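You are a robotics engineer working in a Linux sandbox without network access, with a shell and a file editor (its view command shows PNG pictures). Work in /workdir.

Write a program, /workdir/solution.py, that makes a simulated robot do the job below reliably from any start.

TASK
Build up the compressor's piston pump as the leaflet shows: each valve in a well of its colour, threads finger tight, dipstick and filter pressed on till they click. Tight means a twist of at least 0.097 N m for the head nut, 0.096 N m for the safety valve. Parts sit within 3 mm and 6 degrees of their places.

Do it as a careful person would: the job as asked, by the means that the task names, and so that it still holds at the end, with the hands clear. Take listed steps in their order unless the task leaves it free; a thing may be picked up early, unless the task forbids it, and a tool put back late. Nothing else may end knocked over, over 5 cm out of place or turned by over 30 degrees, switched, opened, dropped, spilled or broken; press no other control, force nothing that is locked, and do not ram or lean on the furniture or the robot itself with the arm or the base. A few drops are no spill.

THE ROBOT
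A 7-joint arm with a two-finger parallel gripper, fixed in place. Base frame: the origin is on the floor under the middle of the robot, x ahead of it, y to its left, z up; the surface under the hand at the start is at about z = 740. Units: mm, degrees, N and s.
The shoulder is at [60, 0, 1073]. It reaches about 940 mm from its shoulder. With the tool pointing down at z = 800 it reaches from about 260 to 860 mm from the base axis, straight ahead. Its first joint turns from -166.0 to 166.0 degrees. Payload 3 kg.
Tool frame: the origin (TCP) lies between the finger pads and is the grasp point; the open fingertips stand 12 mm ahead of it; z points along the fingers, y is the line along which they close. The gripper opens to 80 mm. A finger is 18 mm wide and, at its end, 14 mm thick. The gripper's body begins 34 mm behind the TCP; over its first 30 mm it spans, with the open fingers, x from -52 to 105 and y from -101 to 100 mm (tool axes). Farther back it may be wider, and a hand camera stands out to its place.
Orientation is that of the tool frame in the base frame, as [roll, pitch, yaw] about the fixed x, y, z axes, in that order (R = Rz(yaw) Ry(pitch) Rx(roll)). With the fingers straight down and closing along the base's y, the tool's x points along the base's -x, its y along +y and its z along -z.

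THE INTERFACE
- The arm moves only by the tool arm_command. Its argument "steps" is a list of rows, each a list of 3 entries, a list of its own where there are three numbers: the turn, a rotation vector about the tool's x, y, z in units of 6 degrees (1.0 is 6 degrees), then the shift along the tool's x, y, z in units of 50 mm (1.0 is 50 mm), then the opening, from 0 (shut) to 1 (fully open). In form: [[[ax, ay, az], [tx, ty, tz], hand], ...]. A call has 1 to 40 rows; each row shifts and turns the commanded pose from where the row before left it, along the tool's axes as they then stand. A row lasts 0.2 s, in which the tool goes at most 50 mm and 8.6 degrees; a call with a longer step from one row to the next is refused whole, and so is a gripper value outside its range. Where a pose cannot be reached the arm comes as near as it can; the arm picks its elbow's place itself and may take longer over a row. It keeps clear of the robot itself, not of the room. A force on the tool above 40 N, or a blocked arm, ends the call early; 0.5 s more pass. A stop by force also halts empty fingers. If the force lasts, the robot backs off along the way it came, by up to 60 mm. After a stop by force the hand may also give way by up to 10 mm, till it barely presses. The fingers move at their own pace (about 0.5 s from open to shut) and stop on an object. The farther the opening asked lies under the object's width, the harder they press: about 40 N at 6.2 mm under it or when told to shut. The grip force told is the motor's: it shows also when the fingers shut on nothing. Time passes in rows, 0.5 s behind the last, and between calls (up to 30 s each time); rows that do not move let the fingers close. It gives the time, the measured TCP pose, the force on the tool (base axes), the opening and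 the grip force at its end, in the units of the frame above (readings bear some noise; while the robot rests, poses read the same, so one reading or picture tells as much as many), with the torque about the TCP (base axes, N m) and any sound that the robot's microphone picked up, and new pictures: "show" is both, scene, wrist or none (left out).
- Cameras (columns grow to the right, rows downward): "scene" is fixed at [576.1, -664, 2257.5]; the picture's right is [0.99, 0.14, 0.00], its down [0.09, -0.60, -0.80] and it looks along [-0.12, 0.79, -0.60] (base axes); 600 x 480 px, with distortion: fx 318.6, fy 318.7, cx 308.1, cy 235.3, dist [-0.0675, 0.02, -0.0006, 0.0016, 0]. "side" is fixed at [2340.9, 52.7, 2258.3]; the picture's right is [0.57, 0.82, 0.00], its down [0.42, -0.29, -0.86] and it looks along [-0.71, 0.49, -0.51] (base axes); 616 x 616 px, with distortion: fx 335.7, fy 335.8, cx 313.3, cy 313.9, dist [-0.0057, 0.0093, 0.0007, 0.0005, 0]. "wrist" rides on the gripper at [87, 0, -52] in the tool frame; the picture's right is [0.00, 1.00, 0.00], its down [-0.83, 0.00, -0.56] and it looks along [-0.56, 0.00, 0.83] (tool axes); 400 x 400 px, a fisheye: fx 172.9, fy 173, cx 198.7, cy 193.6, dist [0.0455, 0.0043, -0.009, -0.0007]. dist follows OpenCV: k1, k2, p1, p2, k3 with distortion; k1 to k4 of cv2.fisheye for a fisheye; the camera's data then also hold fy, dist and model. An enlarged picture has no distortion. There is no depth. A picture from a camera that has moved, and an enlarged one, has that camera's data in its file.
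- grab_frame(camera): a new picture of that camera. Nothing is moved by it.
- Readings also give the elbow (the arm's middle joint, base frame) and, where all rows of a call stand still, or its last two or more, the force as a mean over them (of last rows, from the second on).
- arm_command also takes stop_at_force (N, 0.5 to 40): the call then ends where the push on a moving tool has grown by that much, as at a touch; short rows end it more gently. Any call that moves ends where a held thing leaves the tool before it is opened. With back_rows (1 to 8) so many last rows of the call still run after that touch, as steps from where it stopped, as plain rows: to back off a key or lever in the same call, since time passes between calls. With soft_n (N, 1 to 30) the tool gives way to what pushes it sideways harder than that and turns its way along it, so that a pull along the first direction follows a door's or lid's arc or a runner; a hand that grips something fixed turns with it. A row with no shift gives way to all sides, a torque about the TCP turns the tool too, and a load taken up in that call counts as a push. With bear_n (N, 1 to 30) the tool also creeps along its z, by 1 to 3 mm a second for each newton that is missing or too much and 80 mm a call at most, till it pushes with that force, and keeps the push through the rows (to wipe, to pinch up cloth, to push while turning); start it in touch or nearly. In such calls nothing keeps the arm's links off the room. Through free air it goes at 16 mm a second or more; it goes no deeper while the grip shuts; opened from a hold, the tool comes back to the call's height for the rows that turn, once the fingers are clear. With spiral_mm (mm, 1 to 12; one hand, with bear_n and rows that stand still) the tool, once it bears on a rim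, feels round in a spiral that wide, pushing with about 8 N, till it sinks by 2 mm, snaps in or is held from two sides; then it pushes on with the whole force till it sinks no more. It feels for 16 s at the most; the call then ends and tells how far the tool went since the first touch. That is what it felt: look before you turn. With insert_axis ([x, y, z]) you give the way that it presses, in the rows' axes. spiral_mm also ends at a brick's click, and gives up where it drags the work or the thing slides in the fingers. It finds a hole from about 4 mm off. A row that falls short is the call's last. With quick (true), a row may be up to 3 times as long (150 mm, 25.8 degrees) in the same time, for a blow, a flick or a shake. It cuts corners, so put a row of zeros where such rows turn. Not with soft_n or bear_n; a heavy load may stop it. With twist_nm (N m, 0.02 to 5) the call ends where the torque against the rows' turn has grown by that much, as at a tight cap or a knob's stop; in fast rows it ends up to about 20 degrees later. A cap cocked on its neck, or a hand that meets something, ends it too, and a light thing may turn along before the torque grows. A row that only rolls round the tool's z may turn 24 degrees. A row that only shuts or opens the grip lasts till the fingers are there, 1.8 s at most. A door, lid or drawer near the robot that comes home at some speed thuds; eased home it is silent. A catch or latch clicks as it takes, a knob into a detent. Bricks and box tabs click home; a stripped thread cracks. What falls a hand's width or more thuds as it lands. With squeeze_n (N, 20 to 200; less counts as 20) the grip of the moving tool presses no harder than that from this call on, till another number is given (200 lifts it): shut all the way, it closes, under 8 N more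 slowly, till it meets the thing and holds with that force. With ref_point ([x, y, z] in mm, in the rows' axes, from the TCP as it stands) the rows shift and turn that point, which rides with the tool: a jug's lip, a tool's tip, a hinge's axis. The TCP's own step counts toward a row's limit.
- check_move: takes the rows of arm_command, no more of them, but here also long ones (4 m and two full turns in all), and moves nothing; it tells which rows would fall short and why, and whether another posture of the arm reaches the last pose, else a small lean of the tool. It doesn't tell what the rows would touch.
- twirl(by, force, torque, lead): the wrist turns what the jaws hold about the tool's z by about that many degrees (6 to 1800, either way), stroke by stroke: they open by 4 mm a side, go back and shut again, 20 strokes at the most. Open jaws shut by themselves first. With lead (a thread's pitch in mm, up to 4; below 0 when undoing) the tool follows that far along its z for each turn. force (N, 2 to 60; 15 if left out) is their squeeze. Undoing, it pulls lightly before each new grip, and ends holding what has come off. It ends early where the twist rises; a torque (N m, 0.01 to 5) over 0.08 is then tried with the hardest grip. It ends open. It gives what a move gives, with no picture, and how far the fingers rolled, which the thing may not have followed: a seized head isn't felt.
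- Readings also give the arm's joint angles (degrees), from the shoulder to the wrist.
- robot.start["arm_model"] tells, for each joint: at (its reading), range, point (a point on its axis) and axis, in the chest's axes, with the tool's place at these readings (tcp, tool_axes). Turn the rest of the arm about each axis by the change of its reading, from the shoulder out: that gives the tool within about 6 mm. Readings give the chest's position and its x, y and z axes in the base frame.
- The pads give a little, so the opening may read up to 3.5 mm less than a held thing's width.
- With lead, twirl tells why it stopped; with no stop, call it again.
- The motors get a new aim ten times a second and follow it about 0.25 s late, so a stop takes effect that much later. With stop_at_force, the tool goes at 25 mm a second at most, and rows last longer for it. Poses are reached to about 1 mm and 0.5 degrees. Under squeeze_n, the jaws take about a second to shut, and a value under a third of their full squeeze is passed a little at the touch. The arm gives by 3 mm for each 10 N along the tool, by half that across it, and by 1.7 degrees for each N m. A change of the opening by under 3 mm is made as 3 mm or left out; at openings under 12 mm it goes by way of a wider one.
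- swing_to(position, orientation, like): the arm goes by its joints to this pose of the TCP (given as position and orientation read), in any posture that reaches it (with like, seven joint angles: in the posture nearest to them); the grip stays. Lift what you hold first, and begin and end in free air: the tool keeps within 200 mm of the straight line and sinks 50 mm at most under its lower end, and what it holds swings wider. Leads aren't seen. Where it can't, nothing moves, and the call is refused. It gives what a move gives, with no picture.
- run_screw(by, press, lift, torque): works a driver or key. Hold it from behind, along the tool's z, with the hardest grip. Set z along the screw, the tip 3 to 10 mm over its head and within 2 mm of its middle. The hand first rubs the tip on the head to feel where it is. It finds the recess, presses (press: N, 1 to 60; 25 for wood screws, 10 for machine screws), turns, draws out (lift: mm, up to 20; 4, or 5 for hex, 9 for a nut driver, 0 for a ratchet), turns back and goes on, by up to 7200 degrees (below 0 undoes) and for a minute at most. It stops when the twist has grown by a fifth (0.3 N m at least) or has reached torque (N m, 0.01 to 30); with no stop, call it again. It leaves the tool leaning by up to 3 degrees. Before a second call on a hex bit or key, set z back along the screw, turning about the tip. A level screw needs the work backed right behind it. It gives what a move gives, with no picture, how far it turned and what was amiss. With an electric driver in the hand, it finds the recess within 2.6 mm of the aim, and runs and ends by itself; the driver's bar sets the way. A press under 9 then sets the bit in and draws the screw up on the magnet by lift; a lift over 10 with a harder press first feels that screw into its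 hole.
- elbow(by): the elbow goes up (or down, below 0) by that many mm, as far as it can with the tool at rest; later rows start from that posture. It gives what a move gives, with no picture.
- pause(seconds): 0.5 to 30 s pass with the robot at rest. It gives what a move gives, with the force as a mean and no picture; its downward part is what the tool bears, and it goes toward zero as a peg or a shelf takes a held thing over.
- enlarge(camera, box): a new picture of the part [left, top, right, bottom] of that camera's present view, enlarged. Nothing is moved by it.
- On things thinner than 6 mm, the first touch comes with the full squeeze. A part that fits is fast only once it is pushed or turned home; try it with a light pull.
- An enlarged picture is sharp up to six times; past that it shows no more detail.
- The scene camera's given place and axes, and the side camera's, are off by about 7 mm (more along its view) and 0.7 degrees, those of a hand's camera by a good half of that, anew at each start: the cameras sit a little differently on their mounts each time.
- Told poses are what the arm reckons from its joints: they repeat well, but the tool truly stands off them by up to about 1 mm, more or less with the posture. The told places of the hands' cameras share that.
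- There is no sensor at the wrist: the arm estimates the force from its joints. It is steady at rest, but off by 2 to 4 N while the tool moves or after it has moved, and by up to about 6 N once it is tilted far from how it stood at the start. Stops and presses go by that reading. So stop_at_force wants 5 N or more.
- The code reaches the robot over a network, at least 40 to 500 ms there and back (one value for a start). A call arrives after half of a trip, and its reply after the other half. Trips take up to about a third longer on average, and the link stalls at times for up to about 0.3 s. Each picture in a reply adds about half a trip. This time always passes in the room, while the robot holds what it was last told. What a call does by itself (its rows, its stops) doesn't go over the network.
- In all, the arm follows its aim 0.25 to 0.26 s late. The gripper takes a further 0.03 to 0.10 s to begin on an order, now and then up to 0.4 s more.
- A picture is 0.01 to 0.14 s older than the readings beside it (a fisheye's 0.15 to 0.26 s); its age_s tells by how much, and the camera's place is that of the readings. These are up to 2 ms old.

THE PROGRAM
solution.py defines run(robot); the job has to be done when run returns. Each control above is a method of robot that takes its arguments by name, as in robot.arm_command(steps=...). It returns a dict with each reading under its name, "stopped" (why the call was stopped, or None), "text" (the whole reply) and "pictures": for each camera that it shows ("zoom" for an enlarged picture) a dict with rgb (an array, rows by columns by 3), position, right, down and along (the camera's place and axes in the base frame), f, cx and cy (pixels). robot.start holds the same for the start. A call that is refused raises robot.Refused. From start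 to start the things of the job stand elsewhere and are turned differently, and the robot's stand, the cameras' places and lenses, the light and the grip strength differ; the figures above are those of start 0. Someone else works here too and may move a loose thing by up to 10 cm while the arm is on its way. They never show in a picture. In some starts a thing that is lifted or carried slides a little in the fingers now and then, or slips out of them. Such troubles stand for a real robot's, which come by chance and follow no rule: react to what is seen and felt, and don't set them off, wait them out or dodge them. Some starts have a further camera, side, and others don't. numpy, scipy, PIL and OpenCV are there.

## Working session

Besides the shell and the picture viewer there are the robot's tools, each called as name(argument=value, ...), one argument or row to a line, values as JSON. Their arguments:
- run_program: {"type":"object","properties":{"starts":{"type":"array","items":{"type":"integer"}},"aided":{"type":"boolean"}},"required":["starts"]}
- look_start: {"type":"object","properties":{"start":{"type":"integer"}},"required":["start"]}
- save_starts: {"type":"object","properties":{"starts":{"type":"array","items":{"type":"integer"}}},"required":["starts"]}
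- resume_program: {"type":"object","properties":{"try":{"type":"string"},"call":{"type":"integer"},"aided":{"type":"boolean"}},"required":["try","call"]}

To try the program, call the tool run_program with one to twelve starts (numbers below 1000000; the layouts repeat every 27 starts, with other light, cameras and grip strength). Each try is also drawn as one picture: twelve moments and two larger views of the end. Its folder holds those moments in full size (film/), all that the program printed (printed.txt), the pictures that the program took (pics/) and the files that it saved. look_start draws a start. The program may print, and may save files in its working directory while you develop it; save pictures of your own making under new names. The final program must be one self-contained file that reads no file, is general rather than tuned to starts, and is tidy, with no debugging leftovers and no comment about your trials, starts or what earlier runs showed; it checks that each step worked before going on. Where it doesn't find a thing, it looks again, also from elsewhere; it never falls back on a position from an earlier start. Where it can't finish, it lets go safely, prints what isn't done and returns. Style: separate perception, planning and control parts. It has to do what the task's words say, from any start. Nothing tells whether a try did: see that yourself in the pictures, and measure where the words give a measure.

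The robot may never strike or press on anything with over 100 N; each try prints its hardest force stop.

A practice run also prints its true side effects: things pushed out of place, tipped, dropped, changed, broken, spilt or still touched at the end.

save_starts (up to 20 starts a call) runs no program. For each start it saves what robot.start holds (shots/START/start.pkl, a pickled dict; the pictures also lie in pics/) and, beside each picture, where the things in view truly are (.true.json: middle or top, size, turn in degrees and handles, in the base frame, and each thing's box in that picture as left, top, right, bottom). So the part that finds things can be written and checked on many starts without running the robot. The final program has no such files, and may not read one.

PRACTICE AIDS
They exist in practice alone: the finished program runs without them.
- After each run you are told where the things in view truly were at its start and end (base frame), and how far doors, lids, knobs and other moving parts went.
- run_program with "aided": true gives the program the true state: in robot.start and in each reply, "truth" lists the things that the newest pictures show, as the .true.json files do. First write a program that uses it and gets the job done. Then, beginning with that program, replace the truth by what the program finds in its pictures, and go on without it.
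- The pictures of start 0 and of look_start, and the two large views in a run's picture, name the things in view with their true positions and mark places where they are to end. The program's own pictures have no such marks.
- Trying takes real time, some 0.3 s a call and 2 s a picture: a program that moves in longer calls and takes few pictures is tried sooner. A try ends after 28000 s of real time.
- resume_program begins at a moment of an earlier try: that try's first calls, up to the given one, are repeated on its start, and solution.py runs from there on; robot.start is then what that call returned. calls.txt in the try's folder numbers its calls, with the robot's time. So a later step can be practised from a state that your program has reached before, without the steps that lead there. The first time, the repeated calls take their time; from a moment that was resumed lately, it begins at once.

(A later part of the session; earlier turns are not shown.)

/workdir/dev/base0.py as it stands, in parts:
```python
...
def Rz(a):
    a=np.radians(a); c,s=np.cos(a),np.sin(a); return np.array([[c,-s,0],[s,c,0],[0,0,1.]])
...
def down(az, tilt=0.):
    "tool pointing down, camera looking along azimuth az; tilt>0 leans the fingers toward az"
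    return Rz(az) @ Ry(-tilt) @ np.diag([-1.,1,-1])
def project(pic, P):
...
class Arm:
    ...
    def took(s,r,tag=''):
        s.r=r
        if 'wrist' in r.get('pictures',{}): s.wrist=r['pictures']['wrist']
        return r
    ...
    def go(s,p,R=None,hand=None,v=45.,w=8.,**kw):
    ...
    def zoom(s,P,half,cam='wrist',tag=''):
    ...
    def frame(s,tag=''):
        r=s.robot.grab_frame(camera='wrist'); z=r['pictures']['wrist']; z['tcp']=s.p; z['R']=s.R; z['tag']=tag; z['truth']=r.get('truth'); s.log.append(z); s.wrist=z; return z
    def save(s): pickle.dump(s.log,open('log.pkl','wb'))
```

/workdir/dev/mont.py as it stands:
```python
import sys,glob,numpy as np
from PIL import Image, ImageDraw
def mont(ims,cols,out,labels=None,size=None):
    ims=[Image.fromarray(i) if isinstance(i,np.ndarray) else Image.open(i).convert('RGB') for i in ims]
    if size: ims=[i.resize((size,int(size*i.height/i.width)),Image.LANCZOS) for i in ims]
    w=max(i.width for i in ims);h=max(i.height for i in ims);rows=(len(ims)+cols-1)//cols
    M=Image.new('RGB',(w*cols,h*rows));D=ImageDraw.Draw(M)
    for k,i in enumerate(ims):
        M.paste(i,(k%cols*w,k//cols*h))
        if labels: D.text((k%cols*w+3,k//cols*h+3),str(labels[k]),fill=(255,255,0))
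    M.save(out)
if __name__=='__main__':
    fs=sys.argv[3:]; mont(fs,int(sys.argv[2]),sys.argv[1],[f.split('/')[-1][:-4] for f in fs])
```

View /workdir/view/a.png

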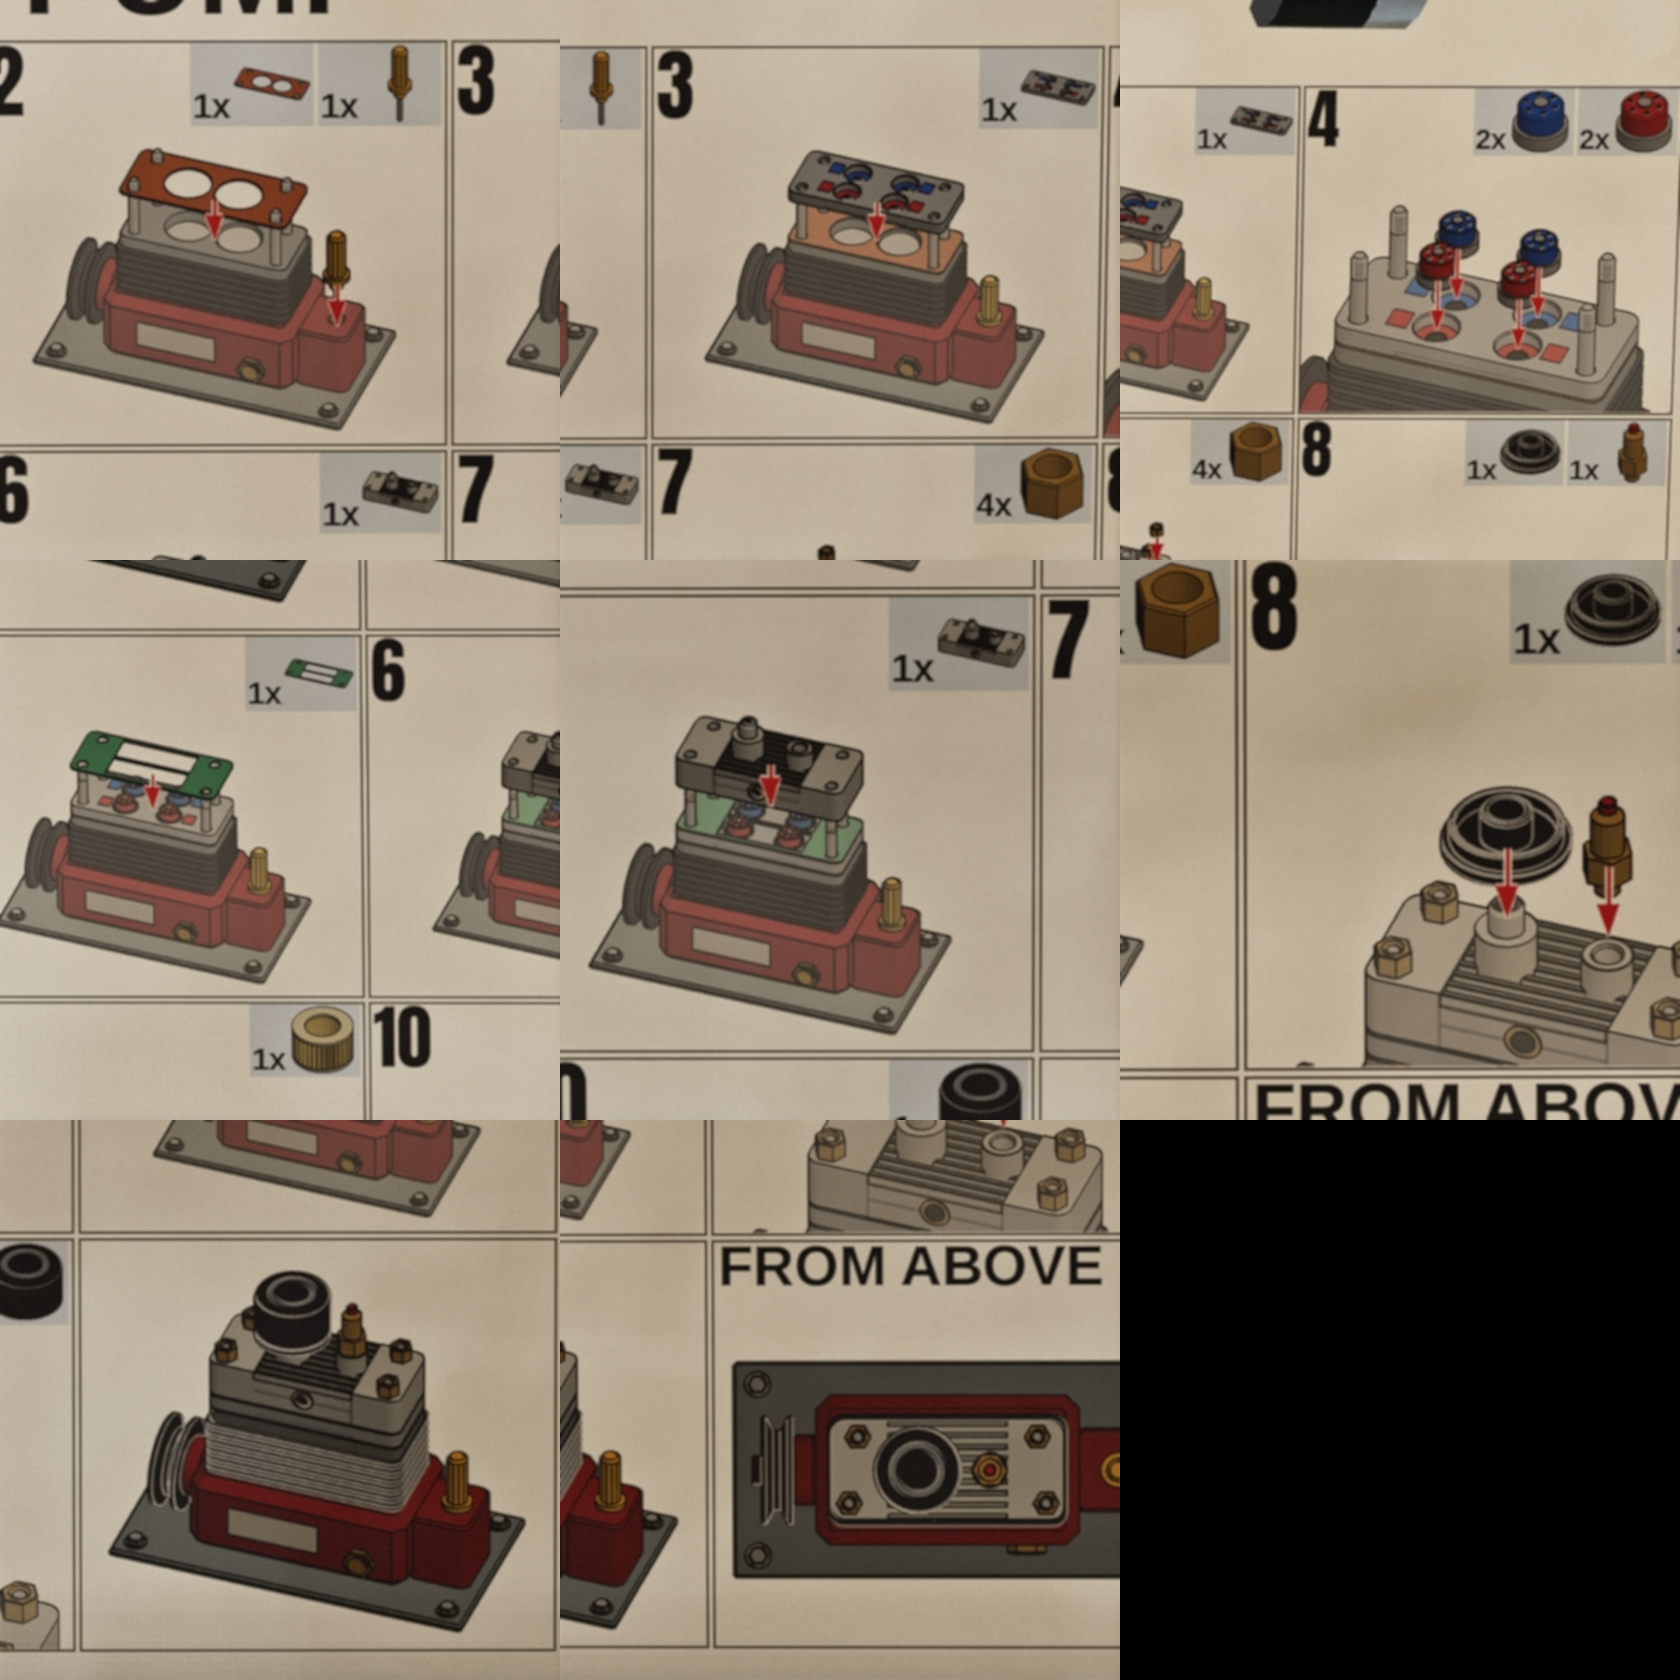

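View /workdir/view/b.png

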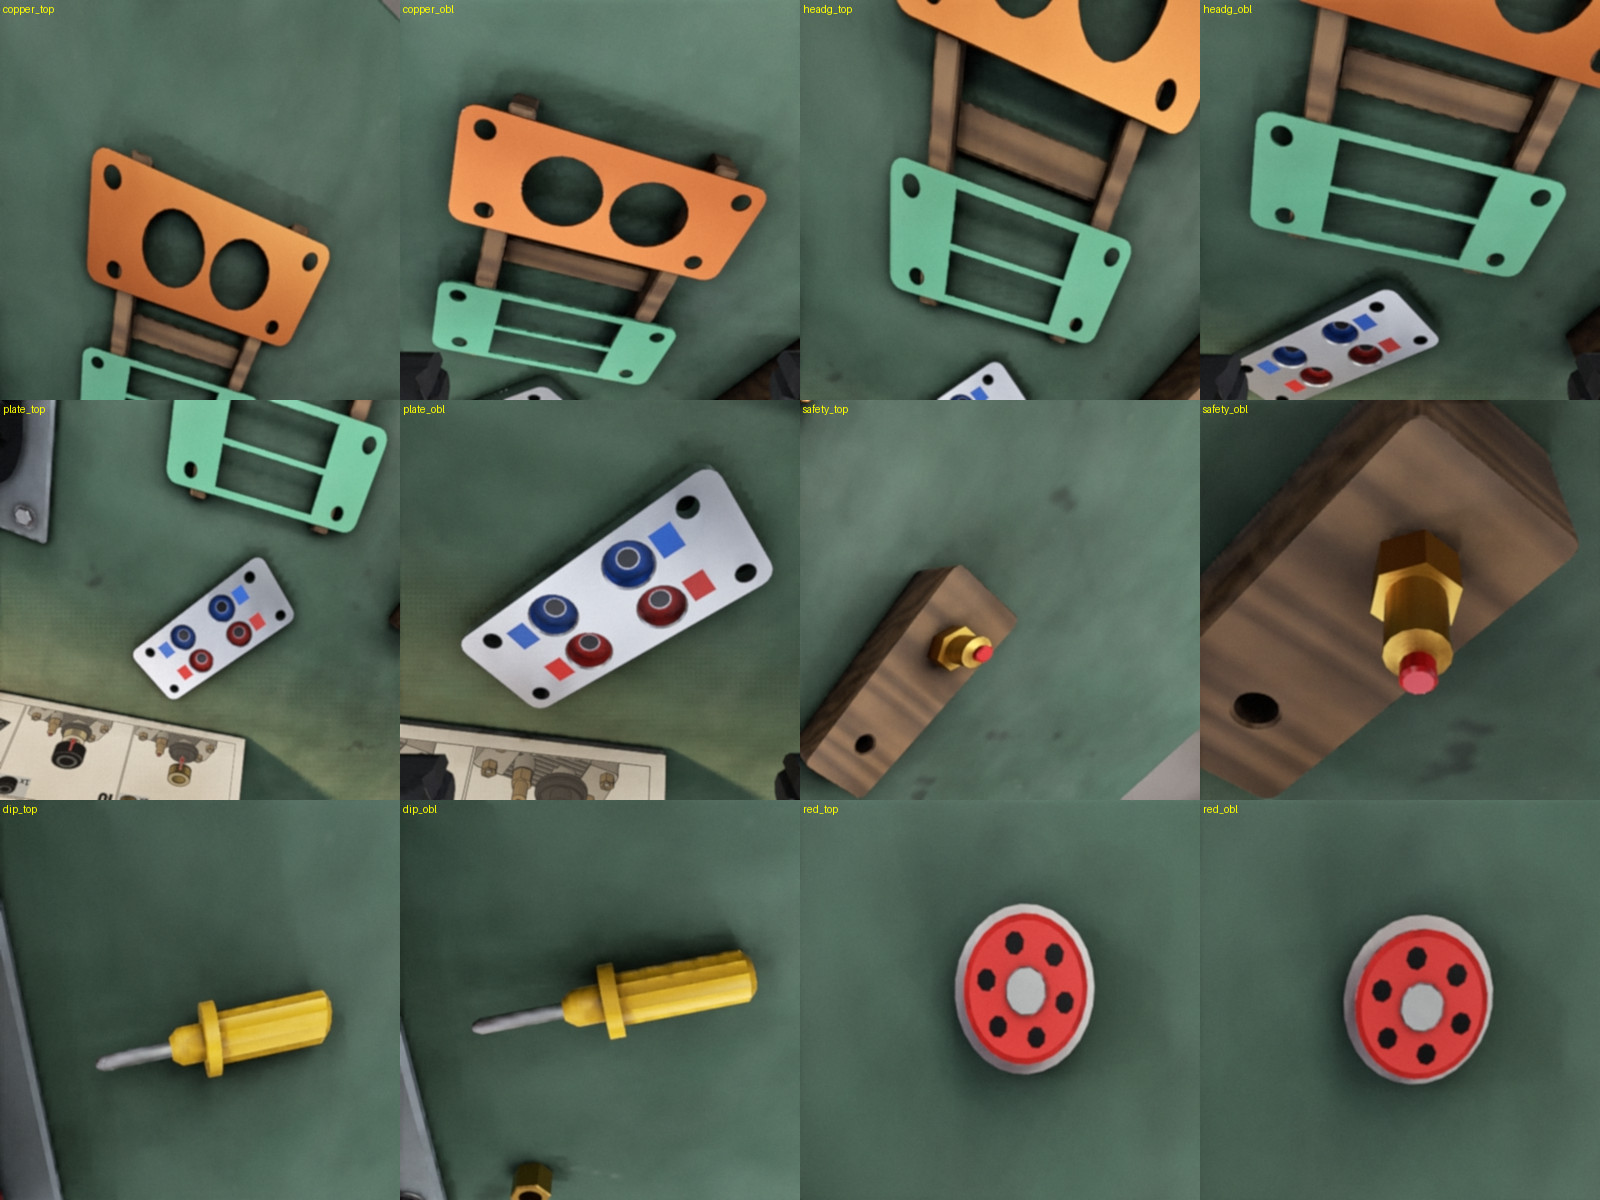

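View /workdir/view/c.png

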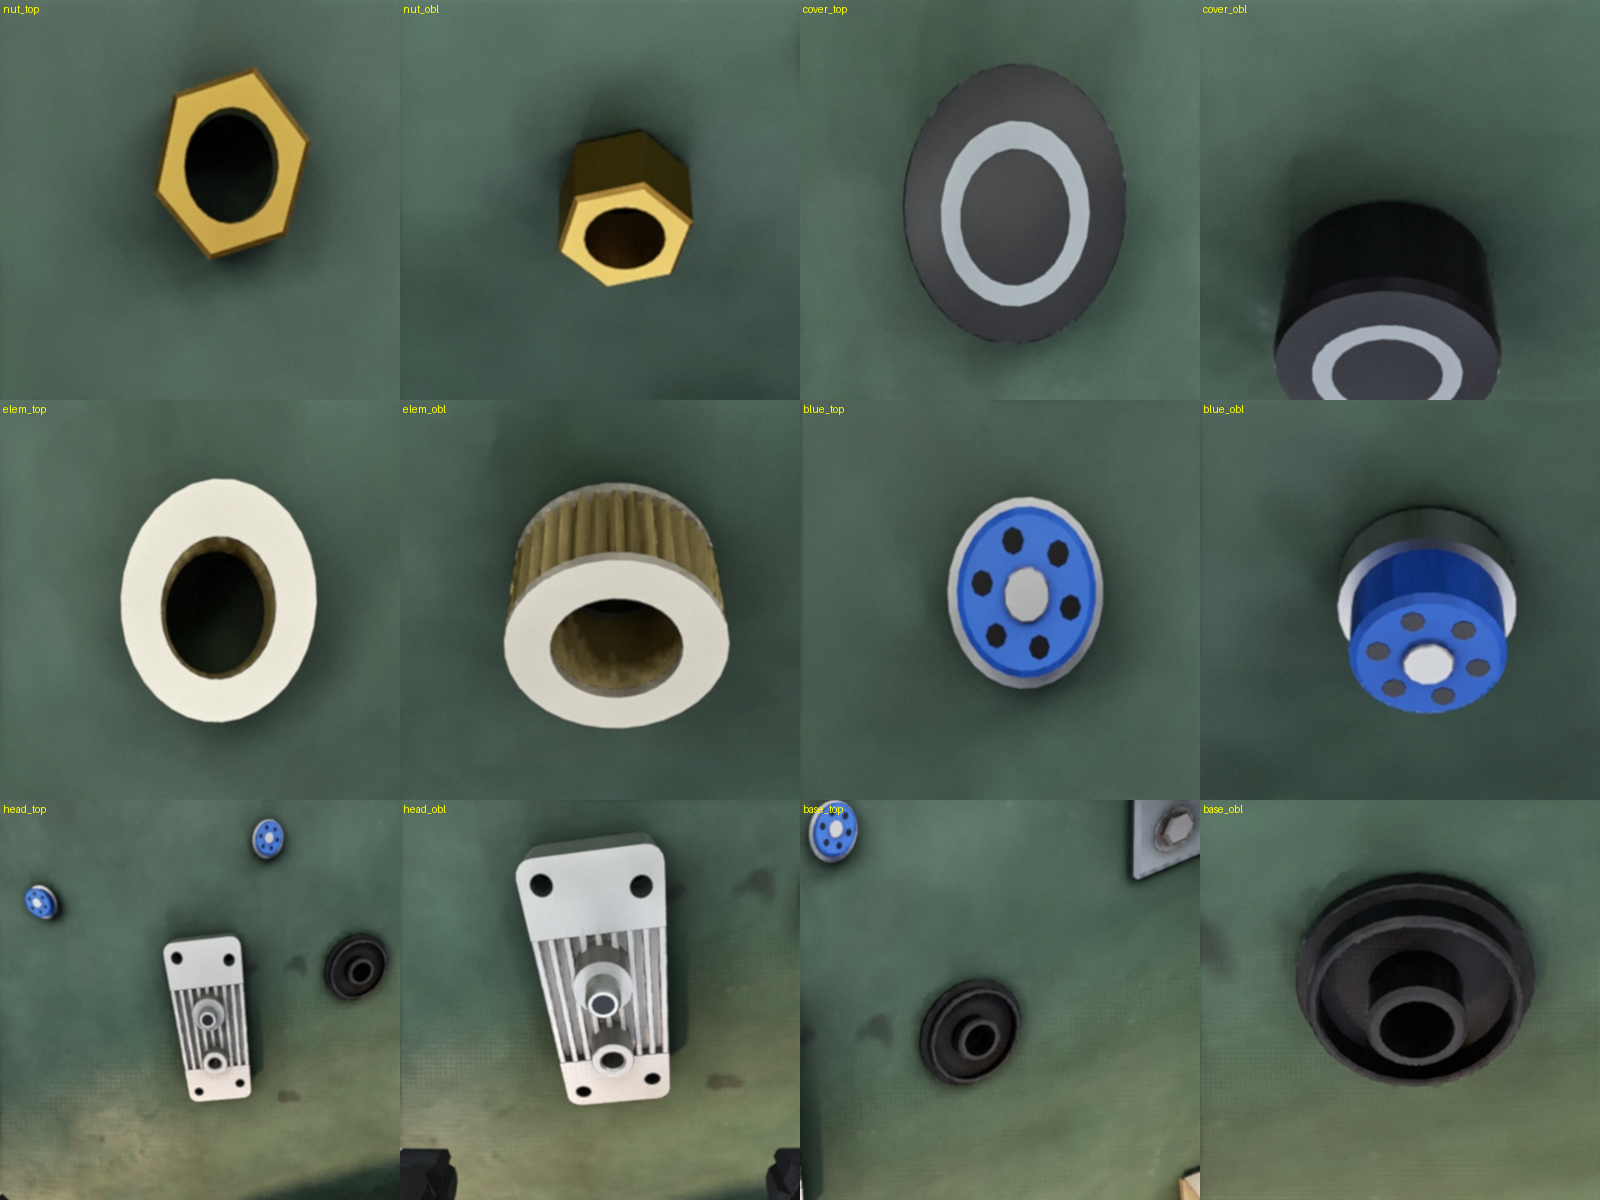

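```bash
cd /workdir/dev; cat > tools.py <<'EOF'
import sys,json,pickle,numpy as np,cv2
sys.path.insert(0,'/workdir/dev')
from base0 import *
from mont import mont
from PIL import Image
def loadpic(path):
    d=json.load(open(path[:-4]+'.json')); d={k:(np.array(v) if isinstance(v,list) else v) for k,v in d.items()}; d['rgb']=np.array(Image.open(path).convert('RGB')); return d
def rectify(pic,c,yaw,w,h,res):
    xs=(np.arange(int(w/res))+.5)*res-w/2; ys=h/2-(np.arange(int(h/res))+.5)*res
    X,Y=np.meshgrid(xs,ys); P=np.stack([X.ravel(),Y.ravel(),0*X.ravel()],-1)@Rz(yaw).T+c
    uv=project(pic,P).astype(np.float32).reshape(X.shape+(2,))
    return cv2.remap(pic['rgb'],uv[...,0],uv[...,1],cv2.INTER_CUBIC)
def grid(im,res,step=10):
    im=im.copy(); h,w=im.shape[:2]
    for k in range(-50,51):
        x=int(round(w/2+k*step/res-.5)); y=int(round(h/2+k*step/res-.5))
        col=(255,255,0) if k%5==0 else (0,255,255)
        if 0<=x<w: im[::4,x]=col
        if 0<=y<h: im[y,::4]=col
    return im
EOF
python3 -c "
from tools import *
a=loadpic('../runs/004_start2/pics/002_wrist.png'); b=loadpic('../runs/004_start2/pics/004_wrist.png')
mont([grid(rectify(p,np.array([490,560,z]),-38,300,300,.6),.6) for p in (a,b) for z in (744,850,890)],3,'../view/a.png')"; python3 -c "import torch" ; pip list 2>/dev/null | head -30
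```

```text
Traceback (most recent call last):
  File "<string>", line 1, in <module>
    import torch
ModuleNotFoundError: No module named 'torch'
```

View /workdir/view/a.png

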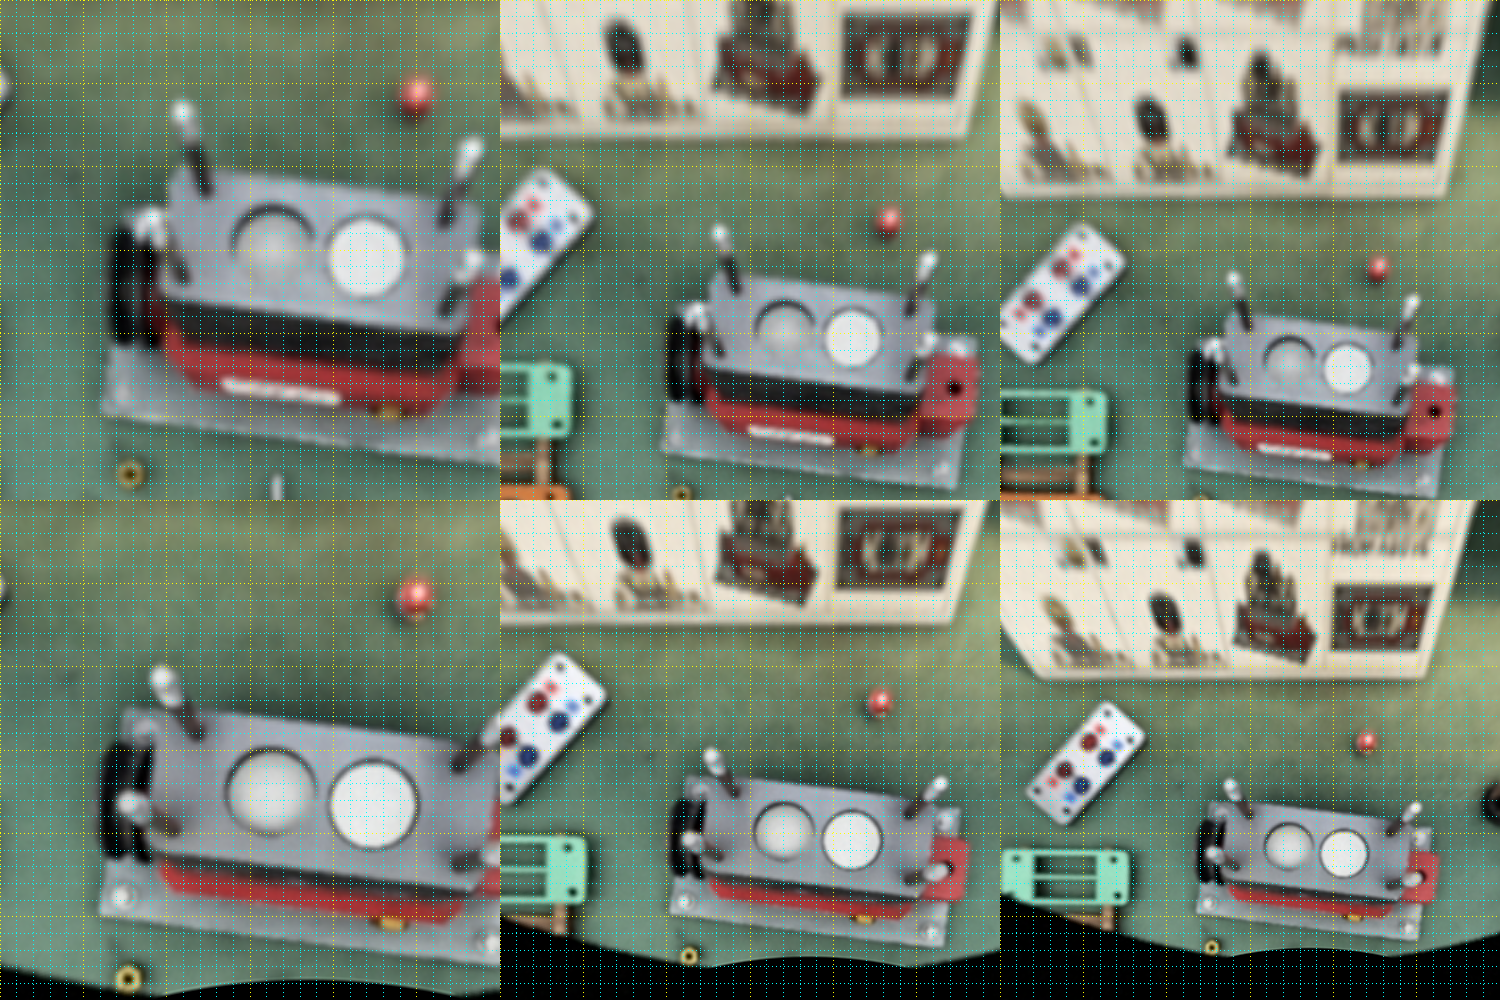

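```bash
cd /workdir/dev; cat > e3.py <<'EOF'
def run(robot):
    a=Arm(robot)
    z=np.array([0,0,1.])
    C=np.array([491.5,495.3,850])
    def U(az): return np.array([np.cos(np.radians(az)),np.sin(np.radians(az)),0])
    a.go([470,470,1080],down(45,0))
    for az,off,h,tilt,half in ((45,87,170,0,65),(45,-20,130,0,65),(-45,87,170,0,65),(-45,0,140,0,65),(45,87,280,0,75),(135,87,170,0,65),(135,0,140,0,65),(225,87,170,0,65),(225,0,140,0,65),(135,40,170,0,65),(45,20,150,-30,70),(45,-100,130,20,65)):
        r=a.go(C+U(az)*off+z*h,down(az,tilt)); print(r['position'],r['orientation'],r['joint angles'],C+U(az)*off+z*h)
        a.zoom(C+z*15,half,tag='pump')
    a.go(C+U(45)*-200+z*80,down(45,20)); a.zoom(C-z*40,75,tag='pump')
    a.go(C+U(45)*-200+z*150,down(45,0))
    # fingers
    for op in (1,0.5,0.16,0):
        r=a.go(a.p,hand=op); print(r['text'])
        a.zoom(a.p,{1:90,.5:60,.16:34,0:34}[op],tag='finger')
    a.frame()
    # fine motion behaviour
    def step(d):
        R=a.R; r=a.took(robot.arm_command(steps=[[[0,0,0],[float(x) for x in R.T@np.array(d)/50],0]],show='none')); print(d,r['position'],r['orientation'],r['ft_force'],r['clock'])
    for d in [(0,0,0),(0,0,0),(.3,0,0),(.3,0,0),(.3,0,0),(-.3,0,0),(-.3,0,0),(-.3,0,0),(0,.3,0),(0,.3,0),(0,-.3,0),(0,-.3,0),(0,0,-20),(0,0,0),(0,0,20),(0,0,0),(30,0,0),(0,0,0),(-30,0,0),(0,0,0),(0,30,0),(0,-30,0)]: step(d)
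    a.save()
EOF
cat base0.py e3.py > ../solution.py
```

```text
(no output)
```

run_program(
  starts=[2],
  aided=true,
)

```text
start 2: the program ran to its end; ended at 62 s after 59 calls; force stops 0; side effects: none; picture: runs/006_start2/film.png
truly, at the start (base frame, mm): copper gasket middle [223.0, 575.0, 755.0], turned -38.0 degrees; valve plate middle [371.0, 737.0, 745.0], turned -170.0 degrees; delivery valve middle [483.0, 334.0, 747.0], turned 142.0 degrees; intake valve middle [664.0, 322.0, 747.0], turned -16.0 degrees; intake valve middle [763.0, 190.0, 747.0], turned -151.0 degrees; head gasket middle [282.0, 650.0, 755.0], turned -38.0 degrees; cylinder head middle [793.0, 337.0, 767.0], turned 30.0 degrees; pleated element middle [679.0, 162.0, 751.0], turned 74.0 degrees; pump dipstick middle [403.0, 412.0, 750.0], turned -58.0 degrees; safety valve middle [149.0, 754.0, 793.0], turned -52.0 degrees; filter base middle [706.0, 425.0, 749.0], turned 143.0 degrees; filter cover middle [501.0, 216.0, 754.0], turned 163.0 degrees
truly, at the end (base frame, mm): copper gasket middle [223.0, 575.0, 755.0], turned -38.0 degrees; valve plate middle [371.0, 737.0, 745.0], turned -170.0 degrees; delivery valve middle [483.0, 334.0, 747.0], turned 142.0 degrees; intake valve middle [664.0, 322.0, 747.0], turned -16.0 degrees; intake valve middle [763.0, 190.0, 747.0], turned -151.0 degrees; head gasket middle [282.0, 650.0, 755.0], turned -38.0 degrees; cylinder head middle [793.0, 337.0, 767.0], turned 30.0 degrees; pleated element middle [679.0, 162.0, 751.0], turned 74.0 degrees; head nut middle [357.0, 497.0, 745.0], turned 113.0 degrees; head nut middle [562.0, 155.0, 745.0], turned -84.0 degrees; head nut middle [209.0, 469.0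, 745.0], turned 46.0 degrees; head nut middle [435.0, 303.0, 745.0], turned 20.0 degrees; pump dipstick middle [403.0, 412.0, 750.0], turned -58.0 degrees; safety valve middle [149.0, 754.0, 793.0], turned -52.0 degrees; filter base middle [706.0, 425.0, 749.0], turned 143.0 degrees; filter cover middle [501.0, 216.0, 754.0], turned 163.0 degrees
1, -0.1, -0.58]
ft_torque: [0.13, -0.09, 0.02]
opening: 13.0
finger_force: 0.1
joint angles: [3.0, -14.3, 47.4, 140.6, 13.3, 50.3, -4.2]
elbow: [33.0, 58.9, 1393.0]
joints allow a turn about the tool's z of: [140.0, -210.0]
chest position: [0.1, 0.1, 1073.1]
chest axes: [[1.0, 0.0, 0.0], [0.0, 1.0, 0.0], [0.0, 0.0, 1.0]]
clock: 42.2
position: [349.7, 354.7, 999.9]
orientation: [-179.7, -0.3, -135.1]
ft_force: [0.7, -0.1, -0.6]
mean force: [0.72, -0.11, -0.6]
ft_torque: [0.14, -0.09, 0.03]
opening: 0.0
finger_force: 21.8
joint angles: [3.0, -14.3, 47.4, 140.6, 13.3, 50.3, -4.2]
elbow: [33.0, 58.9, 1393.0]
joints allow a turn about the tool's z of: [140.0, -210.0]
chest position: [0.1, 0.1, 1073.1]
chest axes: [[1.0, 0.0, 0.0], [0.0, 1.0, 0.0], [0.0, 0.0, 1.0]]
(0, 0, 0) [349.7, 354.7, 999.9] [-179.7, -0.3, -135.1] [0.8, -0.1, -0.6] 43.6
(0, 0, 0) [349.7, 354.7, 999.9] [-179.7, -0.3, -135.1] [0.7, -0.1, -0.5] 44.5
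(0.3, 0, 0) [349.7, 354.7, 999.9] [-179.7, -0.3, -135.1] [0.7, -0.1, -0.5] 45.4
(0.3, 0, 0) [349.7, 354.7, 999.9] [-179.7, -0.3, -135.1] [0.8, -0.2, -0.5] 46.3
(0.3, 0, 0) [350.7, 354.2, 999.7] [-179.7, -0.3, -135.1] [0.7, 0.1, -0.4] 47.2
(-0.3, 0, 0) [350.6, 354.3, 999.7] [-179.7, -0.3, -135.1] [0.5, 0.1, -0.4] 48.1
(-0.3, 0, 0) [349.7, 354.7, 999.8] [-179.7, -0.3, -135.0] [0.8, 0.1, -0.2] 49.0
(-0.3, 0, 0) [349.7, 354.7, 999.8] [-179.7, -0.3, -135.1] [0.8, 0.1, -0.2] 49.9
(0, 0.3, 0) [349.7, 354.7, 999.8] [-179.7, -0.3, -135.1] [0.8, 0.1, -0.2] 50.8
(0, 0.3, 0) [349.7, 354.7, 999.8] [-179.7, -0.3, -135.1] [0.7, 0.1, -0.3] 51.6
(0, -0.3, 0) [349.7, 354.7, 999.8] [-179.7, -0.3, -135.1] [0.8, 0.1, -0.3] 52.5
(0, -0.3, 0) [349.7, 354.7, 999.8] [-179.7, -0.3, -135.1] [0.8, 0.1, -0.3] 53.4
(0, 0, -20) [349.4, 354.8, 979.6] [-179.7, -0.3, -135.0] [0.6, 0.0, 1.3] 54.3
(0, 0, 0) [349.3, 354.9, 979.6] [-179.7, -0.3, -135.1] [0.4, 0.1, 1.3] 55.2
(0, 0, 20) [349.5, 354.7, 999.3] [-179.8, -0.3, -135.0] [0.6, -0.4, -0.2] 56.1
(0, 0, 0) [349.5, 354.7, 999.4] [-179.7, -0.3, -135.1] [0.6, -0.5, 0.0] 57.0
(30, 0, 0) [379.5, 355.4, 999.2] [-179.8, -0.4, -135.0] [-0.4, -1.3, 0.3] 57.9
(0, 0, 0) [379.2, 355.0, 999.1] [-179.7, -0.3, -135.0] [-0.8, -1.8, 0.6] 58.8
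(-30, 0, 0) [349.8, 354.6, 999.0] [-179.7, -0.3, -135.1] [0.2, 1.8, -0.1] 59.6
(0, 0, 0) [350.0, 354.8, 999.2] [-179.7, -0.3, -135.1] [0.6, 1.9, 0.2] 60.5
(0, 30, 0) [349.7, 385.1, 999.2] [-179.7, -0.5, -135.1] [1.2, 0.6, 2.5] 61.4
(0, -30, 0) [349.0, 354.9, 999.6] [-179.8, -0.2, -135.0] [0.1, 1.4, 1.3] 62.4
```

```bash
cd /workdir; head -14 runs/006_start2/printed.txt; python3 -c "
import pickle,sys,numpy as np; sys.path.insert(0,'dev')
from mont import *
L=pickle.load(open('runs/006_start2/log.pkl','rb'))
Z=[z for z in L if z['tag']=='pump']
mont([z['rgb'] for z in Z[:12]],4,'view/b.png',range(12))
Z=L[12:]
mont([z['rgb'] for z in Z],3,'view/c.png',size=500)
for z in L: print(z['tag'],z['R'].T@(z['position']-z['tcp']),z['R'].T@z['along'],z['f'],z['cx'],z['cy'])
"
```

```text
[552.2, 557.6, 1020.1] [179.8, 0.2, -134.6] [23.6, 45.8, 39.8, 67.3, -28.1, 75.9, 15.7] [ 553.01828996  556.81828996 1020.        ]
[477.4, 481.4, 980.2] [-179.8, 0.1, -135.3] [9.7, 27.4, 44.7, 104.0, -22.7, 57.9, 18.7] [477.35786438 481.15786438 980.        ]
[553.4, 434.2, 1020.1] [-180.0, -0.3, 134.9] [16.3, 24.0, 29.0, 96.7, -12.5, 62.7, 94.1] [ 553.01828996  433.78171004 1020.        ]
[491.6, 494.0, 989.4] [180.0, 0.3, 135.1] [21.3, 26.4, 31.9, 98.9, -16.2, 59.3, 103.8] [491.5 495.3 990. ]
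[553.0, 557.3, 1130.2] [-180.0, 0.1, -134.9] [30.0, 46.9, 39.7, 46.8, -27.9, 93.2, 12.7] [ 553.01828996  556.81828996 1130.        ]
[429.3, 556.6, 1019.7] [-180.0, -0.1, -44.7] [8.9, 39.4, 61.3, 92.1, -36.2, 70.6, -58.0] [ 429.98171004  556.81828996 1020.        ]
[491.1, 495.3, 989.5] [179.8, 0.5, -45.4] [0.2, 39.1, 60.1, 97.0, -36.2, 66.0, -64.3] [491.5 495.3 990. ]
[429.2, 434.1, 1020.2] [179.5, -0.3, 45.1] [-25.2, 42.3, 87.2, 114.9, -46.2, 70.1, -144.6] [ 429.98171004  433.78171004 1020.        ]
[491.7, 495.2, 989.4] [-179.8, 0.4, 44.8] [-5.8, 49.7, 72.2, 95.5, -49.1, 73.2, -148.2] [491.5 495.3 990. ]
[463.2, 523.8, 1019.5] [-180.0, 0.0, -45.1] [3.8, 37.7, 61.2, 94.3, -35.0, 69.4, -62.0] [ 463.21572875  523.58427125 1020.        ]
[506.2, 509.4, 1001.7] [-179.7, -29.6, -135.2] [40.3, 66.4, 32.4, 24.4, -25.0, 121.8, 9.5] [ 505.64213562  509.44213562 1000.        ]
[420.8, 423.4, 978.5] [179.7, 20.0, -134.9] [-4.9, 3.7, 53.8, 138.0, -11.1, 20.1, 12.9] [420.78932188 424.58932188 980.        ]
clock: 38.2
position: [349.7, 354.7, 999.9]
pump [ 86.51090622  -0.19899786 -53.20332231] [-5.65601951e-01  1.16333692e-05  8.24684408e-01] 316.0 203.0 475.2
pump [ 86.60208598   0.20941829 -53.0522841 ] [-0.56093061  0.00194532  0.82787852] 484.5 198.8 218.5
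pump [ 86.54244905  -0.29198543 -52.44758581] [-0.56139525  0.00295215  0.8275719 ] 319.5 201.8 473.9
pump [ 87.47372599  -0.20039688 -53.45874206] [-0.55923527  0.00198624  0.8290395 ] 467.4 197.1 283.6
pump [ 86.31571299   0.4336534  -52.85072976] [-5.63396731e-01  1.45543269e-04  8.26284571e-01] 255.8 200.1 445.4
pump [ 85.65203479   0.30656923 -52.95058972] [-0.56493292 -0.00174837  0.82511526] 317.8 200.4 474.8
pump [ 86.23058197  -0.13683279 -53.15531967] [-0.56259342 -0.0008879   0.82674291] 467.4 201.9 282.8
pump [ 86.33173768   0.53892113 -52.64599352] [-0.56196945 -0.00409046  0.82716469] 318.8 201.1 474.4
pump [ 86.32669704   0.22017073 -52.80504618] [-5.59646468e-01 -6.48956501e-04  8.28734547e-01] 467.8 199.2 281.2
pump [ 86.26738957   0.13227799 -52.9       ] [-5.63000277e-01 -5.73015438e-04  8.26500000e-01] 419.4 199.6 400.9
pump [ 86.33298707   0.54916696 -50.90268911] [-0.56096953  0.00255924  0.82785058] 441.1 197.3 174.1
pump [ 86.08144088   0.59135547 -52.93152024] [-0.56267186  0.00146753  0.82672032] 483.7 199.8 178.6
pump [ 86.11587483   0.35722368 -52.83908111] [-0.56250314  0.00192057  0.82675805] 383.8 201.2 109.2
finger [ 86.33272497   0.2105278  -52.65051071] [-0.56302334  0.00296899  0.82645914] 244.0 199.8 28.7
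finger [ 86.33226893   0.36019714 -52.75129951] [-0.56309083  0.0019232   0.82646426] 440.2 199.8 -37.6
finger [ 86.33324856   0.21000421 -52.75050796] [-0.56316476  0.00296923  0.8264584 ] 832.4 199.8 -199.4
finger [ 86.33324856   0.21000421 -52.75050796] [-0.56316476  0.00296923  0.8264584 ] 832.4 199.8 -199.4
 [ 86.33324856   0.21000421 -52.75050796] [-0.56309417  0.0028984   0.82645914] 172.9 198.7 193.6
```

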